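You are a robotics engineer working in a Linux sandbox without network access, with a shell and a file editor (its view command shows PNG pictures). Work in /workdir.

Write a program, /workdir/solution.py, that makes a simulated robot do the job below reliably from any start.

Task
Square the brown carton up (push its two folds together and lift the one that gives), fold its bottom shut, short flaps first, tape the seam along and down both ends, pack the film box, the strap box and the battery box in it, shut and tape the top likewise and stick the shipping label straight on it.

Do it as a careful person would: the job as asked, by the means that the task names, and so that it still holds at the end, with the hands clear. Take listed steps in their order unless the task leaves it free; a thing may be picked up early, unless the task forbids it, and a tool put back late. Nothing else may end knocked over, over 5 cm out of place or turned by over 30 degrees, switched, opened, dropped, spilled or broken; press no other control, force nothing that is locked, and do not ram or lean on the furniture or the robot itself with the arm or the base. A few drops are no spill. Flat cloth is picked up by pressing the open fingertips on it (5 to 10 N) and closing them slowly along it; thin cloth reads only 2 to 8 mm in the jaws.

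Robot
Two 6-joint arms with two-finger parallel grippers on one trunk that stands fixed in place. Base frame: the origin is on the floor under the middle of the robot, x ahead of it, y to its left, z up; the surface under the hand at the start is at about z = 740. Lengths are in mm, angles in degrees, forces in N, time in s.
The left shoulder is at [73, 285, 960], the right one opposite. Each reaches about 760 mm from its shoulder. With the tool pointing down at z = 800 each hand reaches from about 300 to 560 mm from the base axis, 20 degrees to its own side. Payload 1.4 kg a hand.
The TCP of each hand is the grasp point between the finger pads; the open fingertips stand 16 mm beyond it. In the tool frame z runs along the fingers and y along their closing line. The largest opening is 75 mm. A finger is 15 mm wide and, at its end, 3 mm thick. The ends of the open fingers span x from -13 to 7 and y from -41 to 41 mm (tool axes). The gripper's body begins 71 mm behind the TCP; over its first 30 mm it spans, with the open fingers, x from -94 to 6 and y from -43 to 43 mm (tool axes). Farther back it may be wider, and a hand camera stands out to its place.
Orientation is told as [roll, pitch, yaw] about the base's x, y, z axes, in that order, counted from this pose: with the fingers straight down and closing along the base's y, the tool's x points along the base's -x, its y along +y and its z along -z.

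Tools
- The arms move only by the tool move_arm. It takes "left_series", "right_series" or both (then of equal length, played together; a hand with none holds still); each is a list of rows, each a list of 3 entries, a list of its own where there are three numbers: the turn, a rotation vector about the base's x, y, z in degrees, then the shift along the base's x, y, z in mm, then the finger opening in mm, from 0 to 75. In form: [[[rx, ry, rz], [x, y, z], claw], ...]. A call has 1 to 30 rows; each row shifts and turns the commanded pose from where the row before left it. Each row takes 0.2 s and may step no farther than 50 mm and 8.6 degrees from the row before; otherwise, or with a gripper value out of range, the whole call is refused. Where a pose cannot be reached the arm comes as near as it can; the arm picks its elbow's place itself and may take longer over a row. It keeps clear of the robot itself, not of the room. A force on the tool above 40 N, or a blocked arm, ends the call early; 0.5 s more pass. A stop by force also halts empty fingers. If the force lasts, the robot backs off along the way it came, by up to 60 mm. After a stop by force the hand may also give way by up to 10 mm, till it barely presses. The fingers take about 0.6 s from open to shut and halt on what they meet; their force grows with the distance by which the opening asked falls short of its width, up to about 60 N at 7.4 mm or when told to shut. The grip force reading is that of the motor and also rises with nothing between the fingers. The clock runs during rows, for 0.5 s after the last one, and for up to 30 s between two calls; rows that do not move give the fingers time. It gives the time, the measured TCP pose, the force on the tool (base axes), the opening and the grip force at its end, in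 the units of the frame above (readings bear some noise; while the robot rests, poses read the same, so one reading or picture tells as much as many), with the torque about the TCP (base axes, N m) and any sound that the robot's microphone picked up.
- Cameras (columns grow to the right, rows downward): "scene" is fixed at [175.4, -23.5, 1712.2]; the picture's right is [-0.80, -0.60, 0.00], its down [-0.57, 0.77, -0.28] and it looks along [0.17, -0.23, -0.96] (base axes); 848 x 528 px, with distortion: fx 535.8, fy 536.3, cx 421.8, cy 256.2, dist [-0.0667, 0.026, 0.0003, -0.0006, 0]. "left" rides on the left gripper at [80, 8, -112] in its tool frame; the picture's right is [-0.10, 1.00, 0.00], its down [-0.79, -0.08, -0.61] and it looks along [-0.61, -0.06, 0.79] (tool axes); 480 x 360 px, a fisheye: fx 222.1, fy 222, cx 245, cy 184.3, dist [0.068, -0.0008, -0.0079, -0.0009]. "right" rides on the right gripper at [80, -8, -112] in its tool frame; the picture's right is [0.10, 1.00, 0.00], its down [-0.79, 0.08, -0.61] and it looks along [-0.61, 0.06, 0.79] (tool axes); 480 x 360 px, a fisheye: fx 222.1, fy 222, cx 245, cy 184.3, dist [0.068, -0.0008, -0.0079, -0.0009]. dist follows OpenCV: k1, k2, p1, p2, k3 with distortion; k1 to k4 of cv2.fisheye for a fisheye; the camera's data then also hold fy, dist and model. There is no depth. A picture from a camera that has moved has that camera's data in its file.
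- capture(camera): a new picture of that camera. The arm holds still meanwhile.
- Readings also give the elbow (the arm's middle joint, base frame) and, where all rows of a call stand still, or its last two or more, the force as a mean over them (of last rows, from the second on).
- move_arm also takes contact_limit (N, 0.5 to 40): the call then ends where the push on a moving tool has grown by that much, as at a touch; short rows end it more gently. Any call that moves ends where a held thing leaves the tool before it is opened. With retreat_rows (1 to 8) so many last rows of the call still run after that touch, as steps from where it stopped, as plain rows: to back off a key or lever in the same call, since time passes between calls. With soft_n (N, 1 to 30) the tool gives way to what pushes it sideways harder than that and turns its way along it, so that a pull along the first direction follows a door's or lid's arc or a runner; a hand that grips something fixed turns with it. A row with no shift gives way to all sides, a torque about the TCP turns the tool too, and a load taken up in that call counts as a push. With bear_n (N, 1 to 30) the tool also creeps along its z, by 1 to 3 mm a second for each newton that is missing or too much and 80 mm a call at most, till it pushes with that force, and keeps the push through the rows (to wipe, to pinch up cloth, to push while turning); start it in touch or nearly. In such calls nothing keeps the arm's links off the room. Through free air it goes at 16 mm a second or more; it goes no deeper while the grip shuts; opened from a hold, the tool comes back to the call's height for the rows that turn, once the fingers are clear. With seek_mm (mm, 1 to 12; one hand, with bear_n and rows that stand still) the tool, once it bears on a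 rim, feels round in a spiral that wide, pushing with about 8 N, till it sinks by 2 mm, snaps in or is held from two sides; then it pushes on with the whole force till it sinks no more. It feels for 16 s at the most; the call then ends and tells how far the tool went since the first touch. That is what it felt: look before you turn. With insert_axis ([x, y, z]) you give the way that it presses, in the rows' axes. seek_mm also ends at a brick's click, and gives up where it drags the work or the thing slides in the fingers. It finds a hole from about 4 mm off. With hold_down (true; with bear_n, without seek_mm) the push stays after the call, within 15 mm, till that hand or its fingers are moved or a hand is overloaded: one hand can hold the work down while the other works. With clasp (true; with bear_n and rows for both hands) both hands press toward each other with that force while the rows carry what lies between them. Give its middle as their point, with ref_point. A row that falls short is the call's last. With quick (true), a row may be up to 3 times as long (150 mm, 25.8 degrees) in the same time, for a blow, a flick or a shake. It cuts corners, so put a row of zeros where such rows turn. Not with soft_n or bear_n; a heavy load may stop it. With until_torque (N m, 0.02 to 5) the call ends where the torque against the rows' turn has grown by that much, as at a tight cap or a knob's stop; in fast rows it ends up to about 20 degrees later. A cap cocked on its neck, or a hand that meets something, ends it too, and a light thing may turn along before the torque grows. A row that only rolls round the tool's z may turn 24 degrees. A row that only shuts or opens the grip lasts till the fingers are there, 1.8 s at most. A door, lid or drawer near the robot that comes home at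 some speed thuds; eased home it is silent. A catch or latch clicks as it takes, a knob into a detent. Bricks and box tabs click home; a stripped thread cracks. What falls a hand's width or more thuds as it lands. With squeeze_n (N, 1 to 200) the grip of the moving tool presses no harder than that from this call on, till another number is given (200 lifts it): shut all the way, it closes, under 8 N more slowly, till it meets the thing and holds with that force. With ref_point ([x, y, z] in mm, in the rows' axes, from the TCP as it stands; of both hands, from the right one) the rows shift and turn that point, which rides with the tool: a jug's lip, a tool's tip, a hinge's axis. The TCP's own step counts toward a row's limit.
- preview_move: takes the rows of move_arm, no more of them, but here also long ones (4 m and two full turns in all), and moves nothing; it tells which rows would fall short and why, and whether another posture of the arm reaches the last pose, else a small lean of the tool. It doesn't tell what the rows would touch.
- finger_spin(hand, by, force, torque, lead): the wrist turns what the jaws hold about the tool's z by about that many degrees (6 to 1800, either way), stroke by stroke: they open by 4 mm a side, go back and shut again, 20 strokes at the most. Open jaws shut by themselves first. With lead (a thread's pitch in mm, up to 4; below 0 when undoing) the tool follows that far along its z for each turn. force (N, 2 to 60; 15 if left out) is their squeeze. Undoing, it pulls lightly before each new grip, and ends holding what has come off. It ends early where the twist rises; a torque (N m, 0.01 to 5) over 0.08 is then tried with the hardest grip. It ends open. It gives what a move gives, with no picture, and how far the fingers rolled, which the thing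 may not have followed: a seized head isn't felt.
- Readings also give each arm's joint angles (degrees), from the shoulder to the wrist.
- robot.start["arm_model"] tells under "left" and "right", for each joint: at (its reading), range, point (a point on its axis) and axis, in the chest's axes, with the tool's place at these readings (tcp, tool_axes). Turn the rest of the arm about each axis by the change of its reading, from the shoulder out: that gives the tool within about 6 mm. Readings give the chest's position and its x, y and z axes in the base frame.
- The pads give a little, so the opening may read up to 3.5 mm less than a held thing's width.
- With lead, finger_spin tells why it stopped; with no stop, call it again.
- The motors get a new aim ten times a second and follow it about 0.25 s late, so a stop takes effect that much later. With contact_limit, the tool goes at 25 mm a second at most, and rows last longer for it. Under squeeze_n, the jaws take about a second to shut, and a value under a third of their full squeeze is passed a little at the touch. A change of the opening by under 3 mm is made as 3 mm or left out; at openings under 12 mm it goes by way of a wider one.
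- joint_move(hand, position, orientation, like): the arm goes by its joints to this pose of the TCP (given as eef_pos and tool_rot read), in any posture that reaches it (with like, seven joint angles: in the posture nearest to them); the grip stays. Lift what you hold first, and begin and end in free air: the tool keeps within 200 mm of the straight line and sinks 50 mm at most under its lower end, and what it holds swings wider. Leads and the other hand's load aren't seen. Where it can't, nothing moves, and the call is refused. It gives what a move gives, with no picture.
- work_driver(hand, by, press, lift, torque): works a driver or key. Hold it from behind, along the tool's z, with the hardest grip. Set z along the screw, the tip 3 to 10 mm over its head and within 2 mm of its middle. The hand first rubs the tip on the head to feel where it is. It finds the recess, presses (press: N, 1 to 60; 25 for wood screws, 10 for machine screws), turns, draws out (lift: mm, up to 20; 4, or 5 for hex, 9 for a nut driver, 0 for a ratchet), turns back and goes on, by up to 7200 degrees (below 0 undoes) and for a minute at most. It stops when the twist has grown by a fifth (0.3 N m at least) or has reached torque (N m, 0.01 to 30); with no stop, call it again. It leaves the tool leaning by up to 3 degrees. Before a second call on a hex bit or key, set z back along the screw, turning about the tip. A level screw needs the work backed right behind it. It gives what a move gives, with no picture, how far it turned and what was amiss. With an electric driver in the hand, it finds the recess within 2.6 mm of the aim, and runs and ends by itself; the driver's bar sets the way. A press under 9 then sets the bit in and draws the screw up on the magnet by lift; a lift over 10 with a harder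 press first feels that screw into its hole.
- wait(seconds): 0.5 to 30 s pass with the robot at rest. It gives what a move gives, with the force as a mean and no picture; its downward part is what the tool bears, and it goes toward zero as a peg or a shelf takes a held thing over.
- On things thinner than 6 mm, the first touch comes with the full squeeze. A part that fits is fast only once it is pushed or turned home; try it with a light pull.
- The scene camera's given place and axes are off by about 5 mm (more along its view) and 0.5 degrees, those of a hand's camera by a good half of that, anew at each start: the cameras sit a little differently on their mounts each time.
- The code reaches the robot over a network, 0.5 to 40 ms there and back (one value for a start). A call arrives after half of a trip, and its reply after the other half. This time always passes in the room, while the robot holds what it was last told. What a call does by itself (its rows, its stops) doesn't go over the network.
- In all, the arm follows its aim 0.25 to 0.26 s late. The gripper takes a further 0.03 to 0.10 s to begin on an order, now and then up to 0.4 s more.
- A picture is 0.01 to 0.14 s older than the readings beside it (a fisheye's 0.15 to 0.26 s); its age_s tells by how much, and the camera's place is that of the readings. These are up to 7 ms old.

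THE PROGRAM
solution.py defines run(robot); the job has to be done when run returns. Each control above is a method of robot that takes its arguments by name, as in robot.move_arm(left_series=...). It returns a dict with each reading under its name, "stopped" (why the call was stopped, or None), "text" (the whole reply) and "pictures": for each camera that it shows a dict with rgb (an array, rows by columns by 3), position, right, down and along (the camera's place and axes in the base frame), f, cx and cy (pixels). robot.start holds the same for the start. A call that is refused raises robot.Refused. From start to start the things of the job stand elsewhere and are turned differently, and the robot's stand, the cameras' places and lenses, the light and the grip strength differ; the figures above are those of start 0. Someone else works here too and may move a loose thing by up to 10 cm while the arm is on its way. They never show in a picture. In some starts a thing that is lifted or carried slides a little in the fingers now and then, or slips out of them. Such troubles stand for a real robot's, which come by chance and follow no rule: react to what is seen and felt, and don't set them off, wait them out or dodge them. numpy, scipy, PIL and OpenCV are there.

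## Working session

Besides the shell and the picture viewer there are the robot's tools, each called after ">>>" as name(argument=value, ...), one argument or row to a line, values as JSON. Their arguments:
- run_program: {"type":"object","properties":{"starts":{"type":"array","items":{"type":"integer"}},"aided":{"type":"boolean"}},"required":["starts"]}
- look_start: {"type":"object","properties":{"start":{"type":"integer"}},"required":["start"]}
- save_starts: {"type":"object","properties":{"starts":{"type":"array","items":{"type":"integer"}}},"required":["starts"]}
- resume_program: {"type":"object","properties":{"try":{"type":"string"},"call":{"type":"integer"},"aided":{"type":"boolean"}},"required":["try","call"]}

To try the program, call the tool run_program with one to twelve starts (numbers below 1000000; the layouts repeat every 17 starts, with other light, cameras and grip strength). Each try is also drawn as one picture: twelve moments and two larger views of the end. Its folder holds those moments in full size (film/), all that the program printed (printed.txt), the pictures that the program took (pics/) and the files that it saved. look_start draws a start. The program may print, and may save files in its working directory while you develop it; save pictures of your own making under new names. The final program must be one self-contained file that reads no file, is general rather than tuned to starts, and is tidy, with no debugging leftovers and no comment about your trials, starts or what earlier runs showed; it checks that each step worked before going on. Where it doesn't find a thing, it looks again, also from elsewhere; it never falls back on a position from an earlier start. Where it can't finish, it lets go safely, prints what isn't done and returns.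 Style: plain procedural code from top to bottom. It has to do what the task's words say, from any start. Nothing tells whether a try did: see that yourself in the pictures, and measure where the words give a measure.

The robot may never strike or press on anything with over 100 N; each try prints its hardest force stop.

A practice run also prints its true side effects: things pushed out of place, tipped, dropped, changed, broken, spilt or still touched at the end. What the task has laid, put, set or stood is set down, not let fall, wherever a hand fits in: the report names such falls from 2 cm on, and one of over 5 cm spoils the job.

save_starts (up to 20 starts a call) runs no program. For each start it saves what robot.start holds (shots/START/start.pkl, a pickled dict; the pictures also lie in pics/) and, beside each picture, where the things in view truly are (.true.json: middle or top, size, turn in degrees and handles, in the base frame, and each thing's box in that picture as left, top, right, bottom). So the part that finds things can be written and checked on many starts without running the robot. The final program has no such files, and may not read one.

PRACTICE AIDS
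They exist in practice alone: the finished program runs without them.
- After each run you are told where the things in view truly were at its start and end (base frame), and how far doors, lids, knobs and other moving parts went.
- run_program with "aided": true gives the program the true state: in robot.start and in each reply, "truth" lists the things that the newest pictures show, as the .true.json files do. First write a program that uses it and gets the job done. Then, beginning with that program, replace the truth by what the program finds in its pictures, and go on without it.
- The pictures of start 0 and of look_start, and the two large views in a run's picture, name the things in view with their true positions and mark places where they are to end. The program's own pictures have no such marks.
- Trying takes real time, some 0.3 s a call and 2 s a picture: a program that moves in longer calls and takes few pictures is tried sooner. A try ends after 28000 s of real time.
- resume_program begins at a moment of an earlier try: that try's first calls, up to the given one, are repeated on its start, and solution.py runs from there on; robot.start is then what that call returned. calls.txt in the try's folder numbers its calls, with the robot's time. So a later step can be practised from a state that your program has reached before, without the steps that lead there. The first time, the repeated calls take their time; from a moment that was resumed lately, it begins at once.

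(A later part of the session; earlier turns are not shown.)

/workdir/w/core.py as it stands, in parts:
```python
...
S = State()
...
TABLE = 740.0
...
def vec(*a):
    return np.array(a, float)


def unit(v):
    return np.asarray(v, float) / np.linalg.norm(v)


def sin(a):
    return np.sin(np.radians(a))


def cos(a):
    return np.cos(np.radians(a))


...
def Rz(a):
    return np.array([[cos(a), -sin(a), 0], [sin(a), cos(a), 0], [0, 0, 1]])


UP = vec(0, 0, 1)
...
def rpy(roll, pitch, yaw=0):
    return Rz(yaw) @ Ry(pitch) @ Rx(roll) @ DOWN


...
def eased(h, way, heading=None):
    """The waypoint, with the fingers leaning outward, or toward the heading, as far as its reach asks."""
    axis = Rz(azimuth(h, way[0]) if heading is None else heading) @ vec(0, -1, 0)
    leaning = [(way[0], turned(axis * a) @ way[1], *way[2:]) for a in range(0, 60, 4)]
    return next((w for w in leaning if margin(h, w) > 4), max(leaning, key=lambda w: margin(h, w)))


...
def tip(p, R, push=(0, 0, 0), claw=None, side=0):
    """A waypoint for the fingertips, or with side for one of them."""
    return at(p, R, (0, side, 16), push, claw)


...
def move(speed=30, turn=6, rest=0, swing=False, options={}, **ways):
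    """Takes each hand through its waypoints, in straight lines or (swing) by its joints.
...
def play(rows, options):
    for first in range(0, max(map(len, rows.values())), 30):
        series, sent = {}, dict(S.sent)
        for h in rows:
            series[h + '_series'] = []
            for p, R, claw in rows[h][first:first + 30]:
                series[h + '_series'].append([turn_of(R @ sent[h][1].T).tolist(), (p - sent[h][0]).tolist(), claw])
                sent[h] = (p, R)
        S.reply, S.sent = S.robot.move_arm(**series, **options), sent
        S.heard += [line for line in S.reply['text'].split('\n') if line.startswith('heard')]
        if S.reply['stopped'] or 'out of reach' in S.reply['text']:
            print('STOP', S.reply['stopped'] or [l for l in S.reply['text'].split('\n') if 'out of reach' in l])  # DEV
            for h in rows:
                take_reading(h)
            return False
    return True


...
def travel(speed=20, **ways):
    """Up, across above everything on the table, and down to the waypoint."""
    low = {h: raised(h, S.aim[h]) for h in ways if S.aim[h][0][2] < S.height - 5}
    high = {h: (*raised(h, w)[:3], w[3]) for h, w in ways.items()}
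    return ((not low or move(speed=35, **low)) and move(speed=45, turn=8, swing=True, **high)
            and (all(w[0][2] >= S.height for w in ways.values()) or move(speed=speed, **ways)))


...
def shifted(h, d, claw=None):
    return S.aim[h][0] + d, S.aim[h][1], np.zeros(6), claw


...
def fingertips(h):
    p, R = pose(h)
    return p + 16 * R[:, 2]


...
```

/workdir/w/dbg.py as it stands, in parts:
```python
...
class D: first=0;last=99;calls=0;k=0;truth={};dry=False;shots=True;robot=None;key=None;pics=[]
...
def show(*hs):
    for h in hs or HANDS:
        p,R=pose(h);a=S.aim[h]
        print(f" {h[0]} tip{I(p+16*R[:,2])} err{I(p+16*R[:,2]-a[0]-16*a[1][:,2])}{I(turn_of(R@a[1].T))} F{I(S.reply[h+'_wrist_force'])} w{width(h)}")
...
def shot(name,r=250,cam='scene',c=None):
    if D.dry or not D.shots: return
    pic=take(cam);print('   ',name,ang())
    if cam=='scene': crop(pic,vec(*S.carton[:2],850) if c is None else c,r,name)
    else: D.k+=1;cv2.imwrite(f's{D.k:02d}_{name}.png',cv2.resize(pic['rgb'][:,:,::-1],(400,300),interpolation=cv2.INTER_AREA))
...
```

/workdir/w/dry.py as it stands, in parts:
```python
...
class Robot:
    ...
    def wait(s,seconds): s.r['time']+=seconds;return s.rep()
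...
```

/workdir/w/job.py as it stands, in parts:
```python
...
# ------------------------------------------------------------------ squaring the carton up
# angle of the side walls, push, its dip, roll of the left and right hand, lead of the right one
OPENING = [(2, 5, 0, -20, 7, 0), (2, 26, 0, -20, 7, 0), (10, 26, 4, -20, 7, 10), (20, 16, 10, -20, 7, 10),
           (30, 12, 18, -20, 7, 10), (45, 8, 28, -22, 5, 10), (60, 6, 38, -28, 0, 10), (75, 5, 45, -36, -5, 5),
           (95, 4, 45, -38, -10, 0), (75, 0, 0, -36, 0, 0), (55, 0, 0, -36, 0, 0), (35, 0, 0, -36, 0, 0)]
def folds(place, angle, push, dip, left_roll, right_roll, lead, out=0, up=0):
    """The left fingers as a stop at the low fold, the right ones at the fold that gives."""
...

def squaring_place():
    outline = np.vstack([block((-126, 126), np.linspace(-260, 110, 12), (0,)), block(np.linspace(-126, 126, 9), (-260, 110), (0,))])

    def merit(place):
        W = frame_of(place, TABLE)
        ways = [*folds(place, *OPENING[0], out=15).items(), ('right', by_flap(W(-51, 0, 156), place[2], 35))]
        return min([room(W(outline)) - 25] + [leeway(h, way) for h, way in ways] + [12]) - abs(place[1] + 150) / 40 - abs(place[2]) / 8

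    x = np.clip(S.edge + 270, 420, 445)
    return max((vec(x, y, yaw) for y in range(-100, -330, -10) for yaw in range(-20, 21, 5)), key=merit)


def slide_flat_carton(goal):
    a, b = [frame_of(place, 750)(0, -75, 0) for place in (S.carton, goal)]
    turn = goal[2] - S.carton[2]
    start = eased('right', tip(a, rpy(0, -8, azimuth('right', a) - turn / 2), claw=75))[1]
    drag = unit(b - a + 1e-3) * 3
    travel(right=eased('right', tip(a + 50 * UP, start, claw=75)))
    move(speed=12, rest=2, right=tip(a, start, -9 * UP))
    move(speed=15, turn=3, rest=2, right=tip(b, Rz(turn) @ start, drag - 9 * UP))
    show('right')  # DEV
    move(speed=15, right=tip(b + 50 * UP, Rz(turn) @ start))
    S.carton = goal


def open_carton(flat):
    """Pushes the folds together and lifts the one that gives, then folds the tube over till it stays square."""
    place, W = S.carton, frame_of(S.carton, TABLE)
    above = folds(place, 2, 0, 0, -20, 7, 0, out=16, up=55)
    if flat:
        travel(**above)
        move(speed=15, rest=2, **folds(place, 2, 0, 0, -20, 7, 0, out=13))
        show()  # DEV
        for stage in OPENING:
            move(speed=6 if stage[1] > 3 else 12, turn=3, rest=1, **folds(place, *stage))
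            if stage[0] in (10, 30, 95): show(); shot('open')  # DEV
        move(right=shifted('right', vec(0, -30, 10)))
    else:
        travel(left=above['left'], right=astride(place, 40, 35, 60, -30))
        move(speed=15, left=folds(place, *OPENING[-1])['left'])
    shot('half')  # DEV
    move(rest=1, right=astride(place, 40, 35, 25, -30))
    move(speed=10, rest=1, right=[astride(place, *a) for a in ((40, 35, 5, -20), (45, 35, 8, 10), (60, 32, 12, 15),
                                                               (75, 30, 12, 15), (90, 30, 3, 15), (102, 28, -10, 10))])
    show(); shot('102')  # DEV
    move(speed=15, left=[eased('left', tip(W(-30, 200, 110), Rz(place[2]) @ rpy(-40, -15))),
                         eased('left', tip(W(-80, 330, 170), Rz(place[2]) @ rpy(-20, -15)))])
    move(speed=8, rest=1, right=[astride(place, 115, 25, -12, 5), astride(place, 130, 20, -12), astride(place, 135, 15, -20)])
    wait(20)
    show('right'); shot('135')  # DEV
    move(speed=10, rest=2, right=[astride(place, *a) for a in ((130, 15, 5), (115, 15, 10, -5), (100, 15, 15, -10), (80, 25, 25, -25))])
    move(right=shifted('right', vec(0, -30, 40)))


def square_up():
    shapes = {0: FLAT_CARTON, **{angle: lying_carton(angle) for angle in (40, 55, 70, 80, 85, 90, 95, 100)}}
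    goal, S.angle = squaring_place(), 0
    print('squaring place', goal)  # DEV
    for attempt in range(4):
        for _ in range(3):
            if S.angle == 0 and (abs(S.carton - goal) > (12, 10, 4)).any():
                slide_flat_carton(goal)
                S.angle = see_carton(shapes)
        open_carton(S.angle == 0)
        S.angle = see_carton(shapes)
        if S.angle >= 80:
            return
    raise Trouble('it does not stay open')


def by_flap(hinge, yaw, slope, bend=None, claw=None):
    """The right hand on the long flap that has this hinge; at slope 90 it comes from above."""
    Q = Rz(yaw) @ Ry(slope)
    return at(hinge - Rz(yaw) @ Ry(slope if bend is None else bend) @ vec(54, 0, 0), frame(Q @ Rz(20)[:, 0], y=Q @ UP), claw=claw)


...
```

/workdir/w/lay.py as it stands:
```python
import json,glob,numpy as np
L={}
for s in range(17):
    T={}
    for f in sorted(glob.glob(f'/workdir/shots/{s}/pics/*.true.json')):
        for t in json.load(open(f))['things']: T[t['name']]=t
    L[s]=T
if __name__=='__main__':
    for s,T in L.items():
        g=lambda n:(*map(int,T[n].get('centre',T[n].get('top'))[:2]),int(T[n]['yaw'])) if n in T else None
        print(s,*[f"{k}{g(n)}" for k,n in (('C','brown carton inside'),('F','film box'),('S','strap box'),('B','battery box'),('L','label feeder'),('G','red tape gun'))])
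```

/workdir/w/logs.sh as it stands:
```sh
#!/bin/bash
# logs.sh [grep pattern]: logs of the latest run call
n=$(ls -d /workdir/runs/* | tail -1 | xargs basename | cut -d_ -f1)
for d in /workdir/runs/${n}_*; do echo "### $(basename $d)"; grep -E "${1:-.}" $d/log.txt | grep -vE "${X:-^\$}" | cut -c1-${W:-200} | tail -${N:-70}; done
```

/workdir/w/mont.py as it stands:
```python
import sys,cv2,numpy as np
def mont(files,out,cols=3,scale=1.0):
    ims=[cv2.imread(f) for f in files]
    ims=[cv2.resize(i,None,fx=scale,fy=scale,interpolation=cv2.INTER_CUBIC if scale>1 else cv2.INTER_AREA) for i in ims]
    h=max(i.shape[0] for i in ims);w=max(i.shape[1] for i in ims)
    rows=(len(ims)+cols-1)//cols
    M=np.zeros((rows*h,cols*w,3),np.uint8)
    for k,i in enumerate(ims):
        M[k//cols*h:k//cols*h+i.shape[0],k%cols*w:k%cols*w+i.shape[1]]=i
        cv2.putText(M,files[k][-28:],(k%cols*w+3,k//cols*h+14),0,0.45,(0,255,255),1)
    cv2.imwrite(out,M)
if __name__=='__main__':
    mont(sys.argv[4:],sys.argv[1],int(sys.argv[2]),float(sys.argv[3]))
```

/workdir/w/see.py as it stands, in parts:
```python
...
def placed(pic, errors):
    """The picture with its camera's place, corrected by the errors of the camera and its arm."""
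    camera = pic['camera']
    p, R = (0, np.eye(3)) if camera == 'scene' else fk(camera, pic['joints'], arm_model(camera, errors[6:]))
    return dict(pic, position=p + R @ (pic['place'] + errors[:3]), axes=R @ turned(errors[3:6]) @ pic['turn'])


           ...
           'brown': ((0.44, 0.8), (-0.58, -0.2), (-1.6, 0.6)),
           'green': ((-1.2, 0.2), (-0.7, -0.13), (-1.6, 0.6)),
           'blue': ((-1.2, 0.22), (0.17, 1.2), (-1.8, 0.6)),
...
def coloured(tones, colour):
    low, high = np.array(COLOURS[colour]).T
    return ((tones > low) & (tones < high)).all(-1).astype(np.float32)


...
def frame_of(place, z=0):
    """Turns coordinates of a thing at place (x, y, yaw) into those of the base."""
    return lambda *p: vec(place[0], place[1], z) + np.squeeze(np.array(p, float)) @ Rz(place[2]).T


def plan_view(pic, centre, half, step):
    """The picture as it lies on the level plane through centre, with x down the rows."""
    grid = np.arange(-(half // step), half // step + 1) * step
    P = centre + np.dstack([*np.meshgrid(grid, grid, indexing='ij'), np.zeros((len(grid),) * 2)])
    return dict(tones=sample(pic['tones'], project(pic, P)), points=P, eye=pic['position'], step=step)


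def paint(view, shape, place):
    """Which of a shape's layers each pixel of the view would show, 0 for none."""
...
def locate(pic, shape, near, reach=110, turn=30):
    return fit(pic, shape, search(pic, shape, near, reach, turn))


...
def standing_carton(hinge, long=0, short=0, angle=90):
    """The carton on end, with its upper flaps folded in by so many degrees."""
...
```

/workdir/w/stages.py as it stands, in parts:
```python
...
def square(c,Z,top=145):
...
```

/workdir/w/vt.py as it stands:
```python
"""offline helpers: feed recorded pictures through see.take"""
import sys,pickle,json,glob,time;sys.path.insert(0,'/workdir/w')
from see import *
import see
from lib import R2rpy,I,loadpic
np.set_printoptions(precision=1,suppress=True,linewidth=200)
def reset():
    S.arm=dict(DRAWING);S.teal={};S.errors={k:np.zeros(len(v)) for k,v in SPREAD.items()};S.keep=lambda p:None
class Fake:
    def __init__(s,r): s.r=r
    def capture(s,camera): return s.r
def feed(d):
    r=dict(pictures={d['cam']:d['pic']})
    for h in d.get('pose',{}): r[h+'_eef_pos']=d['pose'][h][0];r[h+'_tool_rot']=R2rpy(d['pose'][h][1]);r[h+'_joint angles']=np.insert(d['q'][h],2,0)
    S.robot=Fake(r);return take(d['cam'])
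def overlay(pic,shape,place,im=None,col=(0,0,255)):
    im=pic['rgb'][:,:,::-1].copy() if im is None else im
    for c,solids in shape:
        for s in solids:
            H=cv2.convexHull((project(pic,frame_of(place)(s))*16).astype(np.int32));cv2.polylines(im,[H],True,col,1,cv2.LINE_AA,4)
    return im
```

```bash
cd /workdir/w; W=170 X="see (label|tape|film|strap|batt)|^calib|^  *[-0-9]" ./logs.sh
```

```text
### 073_start18
 l tip[461 -143 745] err[0 0 0][0 0 0] F[4 -2 1] w0.0
 r tip[373 -494 764] err[0 0 0][0 0 0] F[-2 -1 2] w0.0
    open  bawa=178 lewa=2 riwa=2 [467 -264 749] -108.0 3
 l tip[458 -144 743] err[-18 15 2][3 5 0] F[5 11 16] w0.0
 r tip[367 -483 805] err[-5 9 -15][3 1 0] F[-4 -12 -2] w0.0
    open  bawa=178 lewa=2 riwa=2 [465 -262 761] -109.0 10
 l tip[483 -121 744] err[9 34 4][7 2 5] F[7 5 15] w0.0
 r tip[409 -433 910] err[-4 -76 26][-15 -1 -7] F[-10 -21 9] w0.0
    open  bawa=178 lewa=2 riwa=2 [482 -226 792] -105.0 27
    half  bawa=178 lewa=2 riwa=2 [471 -252 742] -109.0 0
 l tip[487 -135 743] err[12 20 3][3 0 3] F[-2 6 13] w0.0
 r tip[420 -308 864] err[-2 7 -9][2 1 0] F[4 -4 1] w49.6
 r tip[444 -252 821] err[2 6 -7][1 0 0] F[-4 0 0] w49.6
  see carton scene [466 -243 -17] q0.93 0  bawa=178 lewa=2 [468 -253 742] -108.0 0
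 r tip[421 -334 751] err[2 8 5][0 0 0] F[4 4 14] w74.3
  see carton scene [458 -269 -20] q0.92 0  bawa=178 lewa=2 [461 -278 742] -111.0 0
 r tip[414 -332 751] err[-4 8 4][0 1 0] F[7 3 15] w74.3
  see carton scene [455 -269 -21] q0.93 0  bawa=178 lewa=2 [457 -278 742] -111.0 0
 l tip[469 -138 742] err[-20 9 1][3 3 -1] F[-9 9 16] w0.0
 r tip[337 -509 741] err[-5 12 0][3 1 0] F[-2 -2 10] w0.0
STOP stopped in row 5 (left hand): the force on the tool passed its limit at 40 N (the readings are from after the stop); the commanded pose is now the measured one
STOP stopped in row 7 (left hand): the force on the tool passed its limit at 40 N (the readings are from after the stop); the commanded pose is now the measured one
 l tip[467 -145 744] err[0 0 0][0 0 0] F[2 1 3] w0.0
 r tip[350 -487 764] err[0 0 0][0 0 0] F[-1 0 1] w0.0
    open  bawa=178 lewa=2 [466 -267 748] -112.0 3
 l tip[465 -147 743] err[-19 17 2][3 6 0] F[4 14 17] w0.0
 r tip[354 -478 811] err[-1 8 -9][2 0 1] F[-6 -12 -2] w0.0
    open  bawa=178 lewa=2 riwa=2 [468 -264 762] -112.0 11
 l tip[489 -135 743] err[5 25 2][2 3 2] F[-1 13 16] w0.0
 r tip[392 -437 917] err[-13 -81 32][-17 1 -7] F[-10 -23 10] w0.0
    open  bawa=178 lewa=2 riwa=2 [483 -240 794] -108.0 28
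    half  bawa=178 lewa=2 riwa=2 [472 -253 742] -112.0 0
 l tip[489 -135 743] err[5 24 2][2 3 2] F[3 6 13] w0.0
 r tip[417 -310 867] err[-1 4 -7][1 1 0] F[0 -2 3] w50.4
 r tip[444 -254 822] err[3 6 -5][1 0 0] F[-5 0 1] w50.4
  see carton scene [469 -244 -21] q0.92 0  bawa=178 lewa=2 [472 -253 742] -112.0 0
 r tip[419 -334 751] err[0 8 4][0 1 0] F[5 6 14] w74.5
  see carton scene [458 -267 -20] q0.92 0  bawa=178 lewa=2 [461 -276 742] -111.0 0
 r tip[415 -332 752] err[-4 8 5][1 2 0] F[7 4 14] w74.5
  see carton scene [453 -268 -20] q0.92 0  bawa=178 lewa=2 [455 -278 742] -111.0 0
STOP stopped in row 5 (left hand): the force on the tool passed its limit at 40 N (the readings are from after the stop); the commanded pose is now the measured one
 l tip[466 -135 745] err[0 0 0][0 0 0] F[0 1 2] w0.0
 r tip[334 -507 749] err[0 0 0][0 0 0] F[0 1 -2] w0.0
STOP stopped in row 5 (left hand): the force on the tool passed its limit at 40 N (the readings are from after the stop); the commanded pose is now the measured one
STOP stopped in row 6 (left hand): the force on the tool passed its limit at 40 N (the readings are from after the stop); the commanded pose is now the measured one
 l tip[464 -148 741] err[0 0 0][0 0 0] F[-2 3 1] w0.0
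 r tip[352 -491 768] err[0 0 0][0 0 0] F[-1 -2 0] w0.0
    open  bawa=174 lewa=6 [459 -267 746] -108.0 1
 l tip[462 -150 744] err[-17 12 3][2 4 0] F[9 7 15] w0.0
 r tip[351 -472 813] err[-6 15 -6][4 1 1] F[-5 -11 0] w0.0
    open  bawa=151 lewa=29 riwa=29 [457 -266 743] -109.0 1
 l tip[465 -147 742] err[-14 12 1][2 4 0] F[-2 9 14] w0.0
 r tip[411 -340 892] err[6 16 8][3 -2 1] F[-8 -2 9] w0.0
    open  bawa=81 lewa=99 riwa=99 [463 -268 745] -106.0 2
    half  bawa=150 lewa=30 riwa=30 [463 -267 743] -108.0 1
 l tip[467 -145 742] err[-12 12 2][1 6 1] F[0 4 11] w0.0
 r tip[417 -317 883] err[0 -3 10][1 -1 -1] F[-4 -7 12] w50.6
 r tip[451 -244 844] err[12 15 16][5 -3 1] F[-7 -2 8] w50.4
  see carton scene [482 -250 -15] q0.90 90  bawa=87 lewa=93 riwa=93 [479 -263 742] -106.0 0
== step 2 call 196 t 424.5
work place [ 450. -260.    0.]
 r tip[396 -215 880] err[2 5 -8][1 -1 0] F[-4 -3 2] w75.0
    flap  bawa=87 lewa=93 riwa=93 [479 -263 742] -106.0 0
 r tip[410 -215 937] err[7 8 11][0 -5 0] F[-1 3 -4] w6.1
 r tip[442 -248 1016] err[-1 7 -10][0 -1 0] F[-7 2 -6] w2.5
    hang  babofl=-4 bawa=92 lewa=88 riwa=88 [314 -263 879] -91.0 75
 r tip[510 -242 966] err[-4 12 9][3 -1 -1] F[-10 0 2] w2.7
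    stand  babofl=11 batofl=6 bawa=89 lewa=91 riwa=91 [362 -259 867] -92.0 90
  see carton scene [432 -250 -3] q0.88 95  bawa=89 lewa=91 riwa=91 [353 -259 866] -92.0 90
END t 452.5 calls 214
### 073_start24
squaring place [ 445. -110.    0.]
 r tip[426 -187 751] err[-20 -2 4][-1 4 0] F[-9 -4 13] w74.6
  see carton scene [441 -118 2] q0.97 0  [440 -118 742] -89.0 0
 l tip[401 27 738] err[-21 20 -2][4 4 0] F[-4 5 19] w0.0
 r tip[431 -390 740] err[-3 4 -1][1 0 0] F[-1 -1 2] w0.0
STOP stopped in row 5 (left hand): the force on the tool passed its limit at 40 N (the readings are from after the stop); the commanded pose is now the measured one
STOP stopped in row 8 (left hand): the force on the tool passed its limit at 40 N (the readings are from after the stop); the commanded pose is now the measured one
 l tip[399 17 741] err[0 0 0][0 0 0] F[0 1 3] w0.0
 r tip[428 -347 762] err[0 0 0][0 0 0] F[0 -1 0] w0.0
    open  bawa=178 lewa=2 [430 -89 748] -87.0 3
 l tip[398 16 740] err[-24 25 -1][4 6 0] F[-1 16 21] w0.0
 r tip[425 -339 811] err[-8 18 -9][4 2 1] F[0 -10 -2] w0.0
    open  bawa=178 lewa=2 [429 -87 763] -88.0 11
 l tip[398 19 739] err[-24 26 -1][5 8 2] F[0 10 29] w0.0
 r tip[452 -297 919] err[23 -80 35][-15 -6 -7] F[-2 -23 10] w0.0
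    open  bawa=178 lewa=2 [437 -72 794] -83.0 28
    half  bawa=178 lewa=2 [436 -96 742] -89.0 0
 l tip[409 13 739] err[-14 18 -1][3 4 1] F[-5 8 17] w0.0
 r tip[423 -169 869] err[-2 6 -4][1 1 0] F[1 0 3] w49.7
 r tip[425 -108 825] err[1 7 -3][1 0 0] F[-5 -3 1] w49.7
  see carton scene [437 -96 2] q0.97 0  [436 -96 742] -89.0 0
 r tip[441 -186 751] err[-5 0 4][-1 2 1] F[-7 3 16] w74.4
  see carton scene [453 -118 0] q0.96 0  [454 -117 742] -91.0 0
 l tip[418 21 739] err[-20 13 -1][3 4 0] F[-1 3 17] w0.0
 r tip[432 -384 740] err[-6 10 -2][2 1 0] F[0 -2 6] w0.0
STOP stopped in row 5 (left hand): the force on the tool passed its limit at 40 N (the readings are from after the stop); the commanded pose is now the measured one
STOP stopped in row 8 (left hand): the force on the tool passed its limit at 40 N (the readings are from after the stop); the commanded pose is now the measured one
 l tip[418 13 741] err[0 0 0][0 0 0] F[2 1 2] w0.0
 r tip[437 -350 767] err[0 0 0][0 0 0] F[-1 -1 2] w0.0
    open  bawa=178 lewa=2 [458 -94 750] -91.0 4
 l tip[417 12 740] err[-21 21 -1][4 5 0] F[0 14 19] w0.0
 r tip[428 -343 807] err[-10 13 -13][4 2 0] F[-1 -12 -2] w0.0
    open  bawa=178 lewa=2 [455 -93 762] -93.0 10
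 l tip[417 16 739] err[-21 22 -1][2 7 1] F[-1 12 20] w0.0
 r tip[445 -307 912] err[7 -90 28][-17 -2 -6] F[-3 -24 10] w0.0
    open  bawa=178 lewa=2 [460 -79 792] -90.0 27
    half  bawa=153 lewa=27 [456 -95 742] -92.0 0
 l tip[418 16 739] err[-20 21 -1][1 7 1] F[-6 10 16] w0.0
 r tip[431 -169 865] err[-4 4 -8][1 1 0] F[0 -1 3] w49.5
 r tip[436 -108 823] err[0 6 -5][1 1 0] F[-4 -3 0] w49.5
  see carton scene [467 -114 4] q0.82 0  [456 -94 742] -92.0 0
 r tip[450 -179 752] err[6 6 5][1 -1 2] F[7 -1 12] w74.6
  see carton scene [449 -93 -9] q0.97 0  [447 -92 742] -100.0 0
 r tip[435 -184 751] err[-11 2 4][-1 3 -2] F[-9 3 17] w74.1
  see carton scene [455 -111 -4] q0.97 0  [454 -111 742] -94.0 0
STOP stopped in row 5 (left hand): the force on the tool passed its limit at 40 N (the readings are from after the stop); the commanded pose is now the measured one
 l tip[430 27 741] err[0 0 0][0 0 0] F[0 1 1] w0.0
 r tip[409 -378 740] err[0 0 0][0 0 0] F[0 0 -4] w0.0
 l tip[425 2 743] err[-22 8 2][1 4 0] F[-6 33 8] w0.0
 r tip[437 -341 795] err[13 20 24][4 -3 2] F[-2 -23 4] w0.0
    open  bawa=159 lewa=21 [463 -99 742] -93.0 0
 l tip[426 7 740] err[-22 8 0][2 4 0] F[-1 12 16] w0.0
 r tip[432 -327 835] err[8 22 15][5 -2 2] F[1 -7 -1] w0.0
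    open  bawa=142 lewa=38 [461 -102 742] -94.0 0
 l tip[426 11 739] err[-21 9 -1][1 5 -1] F[-2 6 16] w0.0
 r tip[431 -204 894] err[-3 5 10][1 1 1] F[-7 -5 1] w0.0
    open  bawa=86 lewa=94 [460 -102 744] -94.0 1
    half  bawa=146 lewa=34 [461 -102 742] -94.0 0
 l tip[427 12 739] err[-21 9 -1][0 5 -1] F[-3 4 11] w0.0
 r tip[435 -167 884] err[2 -2 10][0 0 0] F[0 -1 3] w49.7
 r tip[442 -107 840] err[4 -1 12][-1 -1 0] F[-4 -1 0] w49.7
  see carton scene [461 -97 -5] q0.84 40  [461 -102 742] -94.0 0
STOP stopped in row 5 (left hand): the force on the tool passed its limit at 40 N (the readings are from after the stop); the commanded pose is now the measured one
    half  bawa=146 lewa=34 [461 -102 742] -94.0 0
 l tip[437 39 741] err[1 0 0][0 0 0] F[0 1 -1] w0.0
 r tip[441 -158 890] err[3 -7 16][-1 -1 -1] F[-1 -1 2] w49.7
 r tip[449 -98 847] err[4 -6 19][-2 -1 -1] F[-5 -3 0] w49.7
  see carton scene [462 -97 -5] q0.84 40  [461 -102 742] -94.0 0
Could not square the carton up: it does not stay open.
END t 461.5 calls 197
### 073_start29
== step 0 call 0 t 0.0
parking {'left': (100, 260), 'right': (-120, 260)}
  see carton scene [374 -302 -18] q0.92 0  [387 -297 742] -107.0 0
  see carton scene [374 -302 -18] q0.92 0  [387 -297 742] -107.0 0
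== step 1 call 63 t 109.1
squaring place [ 445. -270.  -10.]
 r tip[415 -340 751] err[-18 4 4][1 4 0] F[-10 -1 15] w75.0
  see carton scene [442 -277 -14] q0.93 0 
STOP stopped in row 5 (left hand): the force on the tool passed its limit at 40 N (the readings are from after the stop); the commanded pose is now the measured one
 l tip[450 -137 744] err[0 0 0][0 0 0] F[1 -1 0] w0.0
 r tip[356 -534 750] err[0 0 0][0 0 0] F[2 -2 -3] w0.0
 l tip[442 -160 744] err[-11 13 3][2 3 -1] F[6 29 13] w0.0
 r tip[363 -492 778] err[-5 26 7][5 0 0] F[-6 -24 0] w0.0
    open  bawa=178 lewa=2
 l tip[445 -153 742] err[-9 15 1][2 2 0] F[12 2 10] w0.0
 r tip[372 -494 825] err[1 12 5][3 -1 1] F[0 -11 -1] w0.0
    open  bawa=178 lewa=2 riwa=2
 l tip[447 -147 740] err[-7 18 0][3 4 1] F[3 3 10] w0.0
 r tip[417 -449 944] err[14 -80 60][-17 -7 -7] F[-5 -20 11] w0.0
    open  bawa=178 lewa=2 riwa=2
    half  bawa=178 lewa=2 riwa=2
 l tip[448 -146 739] err[-6 18 -1][3 4 1] F[-3 5 13] w0.0
 r tip[414 -327 883] err[3 0 9][0 0 0] F[5 -4 0] w50.2
 r tip[426 -270 835] err[-1 0 7][-1 0 0] F[-1 0 1] w50.2
  see carton scene [456 -259 -13] q0.93 0 
 r tip[414 -348 752] err[-18 -3 6][0 3 -1] F[6 1 5] w75.0
  see carton scene [443 -276 -11] q0.94 0 
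 l tip[447 -132 739] err[-7 18 -1][5 1 0] F[-8 8 12] w0.0
 r tip[377 -544 753] err[4 0 12][-1 -1 0] F[0 0 2] w0.0
STOP stopped in row 7 (left hand): the arm was blocked (hand on something outside); the commanded pose is now the measured one
 l tip[444 -151 743] err[0 0 0][0 0 0] F[0 2 2] w0.0
 r tip[382 -506 783] err[0 0 0][0 0 0] F[-1 -3 0] w0.0
    open  bawa=171 lewa=9
 l tip[442 -154 741] err[-8 12 1][3 2 0] F[10 6 15] w0.0
 r tip[381 -490 811] err[1 17 -9][4 0 1] F[1 -14 1] w0.0
    open  bawa=152 lewa=28 riwa=28
 l tip[444 -150 742] err[-7 13 1][2 3 0] F[7 4 11] w0.0
 r tip[408 -352 879] err[-1 18 -5][4 0 1] F[4 -3 1] w0.0
    open  bawa=81 lewa=99 riwa=99 [464 -266 744] -105.0 1
    half  bawa=141 lewa=39 riwa=39
 l tip[444 -148 739] err[-6 14 -1][2 4 1] F[-2 7 10] w0.0
 r tip[414 -322 884] err[0 4 10][2 0 -1] F[4 -7 6] w50.5
 r tip[435 -251 844] err[8 18 16][5 -2 0] F[-2 -3 11] w50.5
  see carton scene [464 -255 -14] q0.92 90  [470 -262 742] -103.0 0
== step 2 call 145 t 317.5
work place [ 434.5 -300.     0. ]
 r tip[375 -219 882] err[0 8 -6][1 -1 -1] F[-3 -1 0] w75.0
    flap  bawa=87 lebofl=1 lewa=93 riwa=93 [470 -262 742] -103.0 0
STOP stopped in row 2 (right hand): the held thing left the tool; the commanded pose is now the measured one
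 r tip[395 -232 945] err[10 -3 19][0 -5 0] F[0 1 -3] w2.8
 r tip[427 -293 1022] err[-1 2 -4][1 1 0] F[-6 4 -5] w2.8
    hang  babofl=-9 bawa=102 lebofl=1 lewa=78 riwa=78 [329 -280 862] -90.0 67
 r tip[502 -293 971] err[4 2 14][2 -2 -1] F[-10 1 1] w2.8
    stand  babofl=12 batofl=2 bawa=97 lebofl=1 lewa=83 riwa=83 [369 -287 866] -92.0 90
  see carton scene [432 -296 -2] q0.74 90  [361 -287 866] -92.0 90
END t 345.8 calls 163
```

```bash
cd /workdir/runs/073_start29; ls s*.png | tail -7; python3 ../../w/mont.py ../../w/a.png 3 0.9 $(ls s*.png | tail -6)
```

```text
s11_102.png
s12_135.png
s13_see.png
s14_flap.png
s15_hang.png
s16_stand.png
s17_see.png
```

View /workdir/w/a.png

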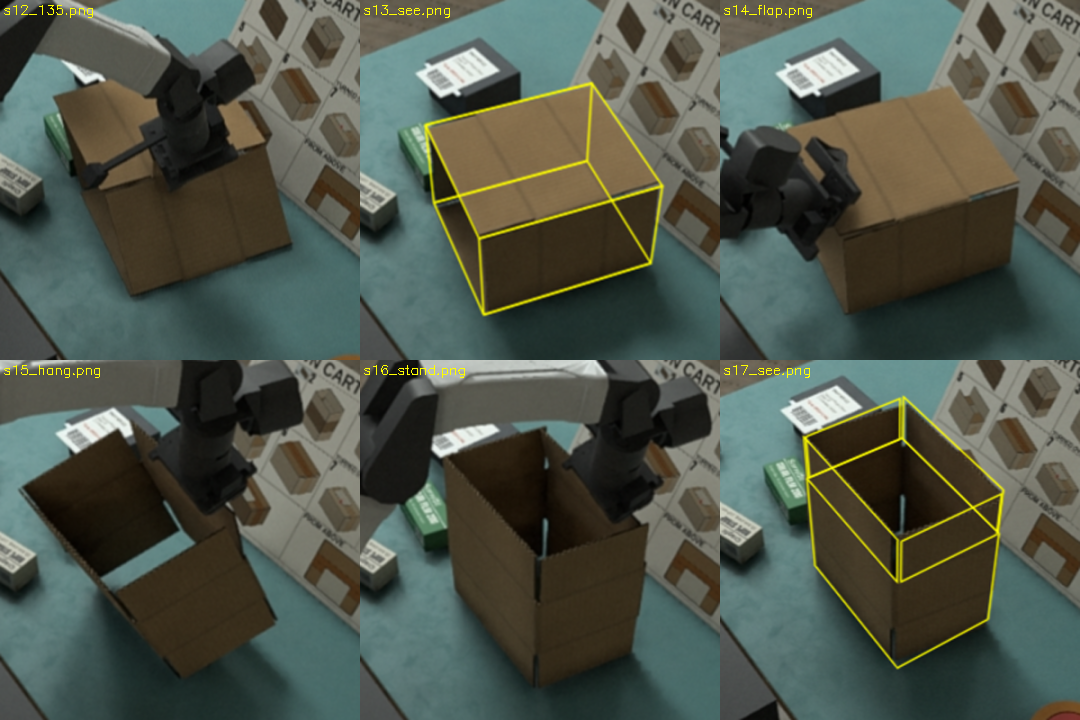

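```bash
cd /workdir/w; cat >> vt.py <<'E'
def load(run):
    d=pickle.load(open(glob.glob(f'/workdir/runs/{run}/D.pkl')[0],'rb'));reset();out=[]
    for p in d['pics']:
        r,g,b=np.log(cv2.GaussianBlur(p['rgb'].astype(np.float32),(0,0),0.7)+4).transpose(2,0,1)
        p['tones']=(np.dstack([r-g,b-g,g])-p['teal']).astype(np.float32);out.append(placed(p,d['errors'][p['camera']]))
    return out
E
python3 - <<'E'
from vt import *
np.set_printoptions(precision=2)
for run,pl in (('073_start29',(432,-298,-2)),('073_start18',(430,-260,-2))):
    p=load(run)[-1];v=plan_view(p,vec(*pl[:2],850),250,1.5);m=cv2.erode(paint(v,standing_carton(917),pl),np.ones((7,7)))>0;T=v['tones'][m]
    for lo,hi in ((-4,-2.6),(-2.6,-2.2),(-2.2,-1.9),(-1.9,-1.6),(-1.6,-1),(-1,0)):
        t=T[(T[:,2]>lo)&(T[:,2]<hi)]
        if len(t)>20: print(run,lo,len(t),np.percentile(t[:,0],(5,50,95)),np.percentile(t[:,1],(5,50,95)))
    T=p['tones'].reshape(-1,3);t=T[(T[:,2]<-1.6)];print('all dark',len(t),np.percentile(t[:,0],(5,50,95)),np.percentile(t[:,1],(5,25,50,95)))
E
python3 - <<'E'
s=open('job.py').read()
a=s.index("# angle of the side walls");b=s.index("def squaring_place")
s=s[:a]+'''def backstop(place, push=0, down=0, up=0):
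    """The shut left fingers on the table, as a stop for the fold that stays down."""
    Z = Rz(place[2])
    way = tip(frame_of(place, TABLE)(-15, 120 + up / 5, 1 + up), Z @ rpy(-26, -15), Z @ vec(0, -push, -down), 0)
    return eased('left', way, place[2])


def lifter(place, angle, push=0, out=0, up=0):
    """The shut right fingers against the fold that gives, when the side walls are at that angle."""
    Z, dip, lead = Rz(place[2]), angle * 0.6, np.interp(angle, (2, 10, 60, 75), (-2, 6, 6, 1))
    p = frame_of(place, TABLE)(-15, -109 - 150 * cos(angle) - out, 150 * sin(angle) + lead + up)
    R = Z @ rpy(np.interp(angle, (30, 75), (7, -5)), -15 - angle / 10)
    return eased('right', tip(p, R, Z @ vec(0, cos(dip), -sin(dip)) * push, 0), place[2])


def astride(place, angle, roll, up, across=0, claw=50):
    """The open right fingers astride the upper right fold."""
    R = Rz(place[2]) @ rpy(roll, -15)
    drop = claw * R[2, 1]
    y = -110 - 150 * cos(angle) + min(drop * cos(angle) / sin(angle), 10) + across
    p = frame_of(place, TABLE)(-15, y, 8 + 150 * sin(angle) - drop + up)
    return eased('right', tip(p, R, claw=claw, side=-claw / 2), place[2])


'''+s[b:]
s=s.replace("""        ways = [*folds(place, *OPENING[0], out=15).items(), ('right', by_flap(W(-51, 0, 156), place[2], 35))]""",
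"""        ways = [('left', backstop(place)), ('right', lifter(place, 2, out=20)), ('right', by_flap(W(-51, 0, 156), place[2], 35))]""")
s=s.replace("""    move(speed=12, rest=2, right=tip(a, start, -9 * UP))
""","""    move(speed=12, rest=2, right=[tip(a, start), tip(a, start, -9 * UP)])
""")
a=s.index("def open_carton");b=s.index("def square_up")
s=s[:a]+'''def raise_fold(place):
    """Pushes the two folds together and lifts the one that gives. If the whole carton tilts instead, pushes harder."""
    travel(left=backstop(place, up=55), right=lifter(place, 2, out=22, up=55))
    move(speed=12, rest=2, left=backstop(place), right=lifter(place, 2, out=20))
    show()  # DEV
    for hardest in (26, 30, 33):
        for angle, push in ((2, 5), (2, hardest), (10, hardest), (20, 16), (30, 12), (45, 8), (55, 7)):
            move(speed=6, turn=3, rest=1, left=backstop(place, 0.8 * push, 4), right=lifter(place, angle, push))
            if angle in (10, 55): show(); shot('open')  # DEV
        if (fingertips('right') - S.aim['right'][0]) @ Rz(place[2])[:, 1] > -15:
            move(speed=6, turn=3, rest=3, left=backstop(place, 3, 4), right=lifter(place, 75, 5))
            move(speed=12, right=[lifter(place, 55), lifter(place, 35), lifter(place, 25, out=30, up=10)])
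            return True
        move(speed=8, rest=1, right=[lifter(place, 25, 8), lifter(place, 2, 5)])
    return False


def fold_over(place):
    """Folds the tube far over the other way and holds it there, so that it springs back to square."""
    W, Z = frame_of(place, TABLE), Rz(place[2])
    move(speed=20, right=[shifted('right', 70 * UP), astride(place, 25, 35, 75, -22, 72)])
    move(speed=12, rest=1, right=astride(place, 25, 35, 0, -22, 72))
    show('right'); shot('astride')  # DEV
    stages = (30, 35, 3, 0), (45, 35, 8, 10), (60, 32, 12, 15), (75, 30, 12, 15), (90, 30, 3, 15), (102, 28, -10, 10)
    move(speed=10, rest=1, right=[astride(place, *stage) for stage in stages])
    show(); shot('102')  # DEV
    move(speed=15, left=[eased('left', tip(W(-30, 200, 110), Z @ rpy(-40, -15))), eased('left', tip(W(-80, 330, 170), Z @ rpy(-20, -15)))])
    move(speed=8, rest=1, right=[astride(place, *stage) for stage in ((115, 25, -12, 5), (130, 20, -12), (135, 15, -20))])
    wait(25)
    show('right'); shot('135')  # DEV
    stages = (130, 15, 5), (115, 15, 10, -5), (100, 15, 15, -10), (80, 25, 25, -25), (70, 25, 70, -45)
    move(speed=10, right=[astride(place, *stage) for stage in stages])


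'''+s[b:]
s=s.replace("""        open_carton(S.angle == 0)
""","""        if S.angle > 0:
            travel(left=backstop(S.carton, up=55), right=astride(S.carton, 25, 35, 75, -22, 72))
            move(speed=12, rest=1, left=[backstop(S.carton), backstop(S.carton, 3, 4)])
        if S.angle > 0 or raise_fold(S.carton):
            fold_over(S.carton)
""").replace("for angle in (40, 55, 70, 80, 85, 90, 95, 100)}}","for angle in (20, 35, 50, 70, 80, 85, 90, 95, 100)}}")
s=s.replace("(abs(S.carton - goal) > (12, 10, 4)).any()","(abs(S.carton - goal) > (15, 12, 6)).any()")
s=s.replace("""    move(speed=15, turn=3, rest=2, right=tip(b, Rz(turn) @ start, drag - 9 * UP))""","""    move(speed=15, turn=3, rest=2, right=[tip(a, start, drag - 9 * UP), tip(b, Rz(turn) @ start, drag - 9 * UP)])""")
s=s.replace("drag = unit(b - a + 1e-3) * 3","drag = unit(b - a + 1e-3) * 4")
open('job.py','w').write(s)
s=open('core.py').read()
s=s.replace("""print('STOP', S.reply['stopped'] or [l for l in S.reply['text'].split('\\n') if 'out of reach' in l])""","""print('STOP', str(S.reply['stopped'] or [l for l in S.reply['text'].split('\\n') if 'out of reach' in l]).replace('stopped in ', '').split('(the readings')[0].split('; the commanded')[0])""")
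open('core.py','w').write(s)
E
python3 dry.py | cut -c1-120 | grep -v "^[0-9]* squaring.*END"
```

```text
073_start29 -2.6 31 [0.59 0.72 0.78] [-0.63 -0.51 -0.32]
073_start29 -2.2 736 [0.46 0.7  0.78] [-0.69 -0.58 -0.34]
073_start29 -1.9 1442 [0.44 0.67 0.73] [-0.76 -0.62 -0.41]
073_start29 -1.6 8821 [0.41 0.65 0.69] [-0.72 -0.59 -0.3 ]
073_start29 -1 31849 [0.47 0.53 0.59] [-0.47 -0.36 -0.3 ]
all dark 45002 [0.29 0.42 0.52] [-0.35 -0.27 -0.21 -0.  ]
073_start18 -2.6 198 [0.65 0.73 0.86] [-0.72 -0.54 -0.36]
073_start18 -2.2 318 [0.61 0.69 0.77] [-0.8  -0.58 -0.39]
073_start18 -1.9 754 [0.61 0.69 0.75] [-0.83 -0.59 -0.47]
073_start18 -1.6 10087 [0.52 0.63 0.69] [-0.65 -0.5  -0.33]
073_start18 -1 40597 [0.49 0.53 0.61] [-0.46 -0.35 -0.29]
all dark 17903 [0.28 0.39 0.64] [-0.46 -0.23 -0.13  0.03]
```

```bash
cd /workdir/w; python3 - <<'E'
s=open('see.py').read()
s=s.replace("""           'green':""","""           'deep brown': ((0.55, 0.85), (-0.85, -0.35), (-3, -0.6)),
           'green':""")
s=s.replace("""    return ((tones > low) & (tones < high)).all(-1).astype(np.float32)""","""    match = ((tones > low) & (tones < high)).all(-1).astype(np.float32)
    return np.maximum(match, coloured(tones, 'deep brown')) if colour == 'brown' else match""")
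open('see.py','w').write(s)
E
python3 - <<'E'
from vt import *
for run,pl in (('073_start29',(432,-298,-2)),('073_start18',(430,-260,-2))):
    p=load(run)[-1]
    for a in (75,80,85,90,95,100):
        q=locate(p,standing_carton(917,angle=a),vec(*pl),40,12);print(run,a,q[0],round(q[1],3))
E
python3 smoke.py | tail -3
```

```text
073_start29 75 [ 432.  -290.    -3.3] 0.858
073_start29 80 [ 431.  -292.    -3.1] 0.872
073_start29 85 [ 432. -294.   -3.] 0.885
073_start29 90 [ 432. -296.   -2.] 0.892
073_start29 95 [ 433.  -298.     2.2] 0.874
073_start29 100 [ 432.  -300.     4.8] 0.85
073_start18 75 [ 448.  -250.    11.3] 0.797
073_start18 80 [ 445.  -252.     8.1] 0.834
073_start18 85 [ 436.  -252.     2.2] 0.876
073_start18 90 [ 434.  -250.    -0.7] 0.919
073_start18 95 [ 432.  -250.    -2.8] 0.943
073_start18 100 [ 432.  -248.    -3.1] 0.91
== step 1 call 53 t 0.0
== step 2 call 80 t 0.0
END t 0.0 calls 98
```

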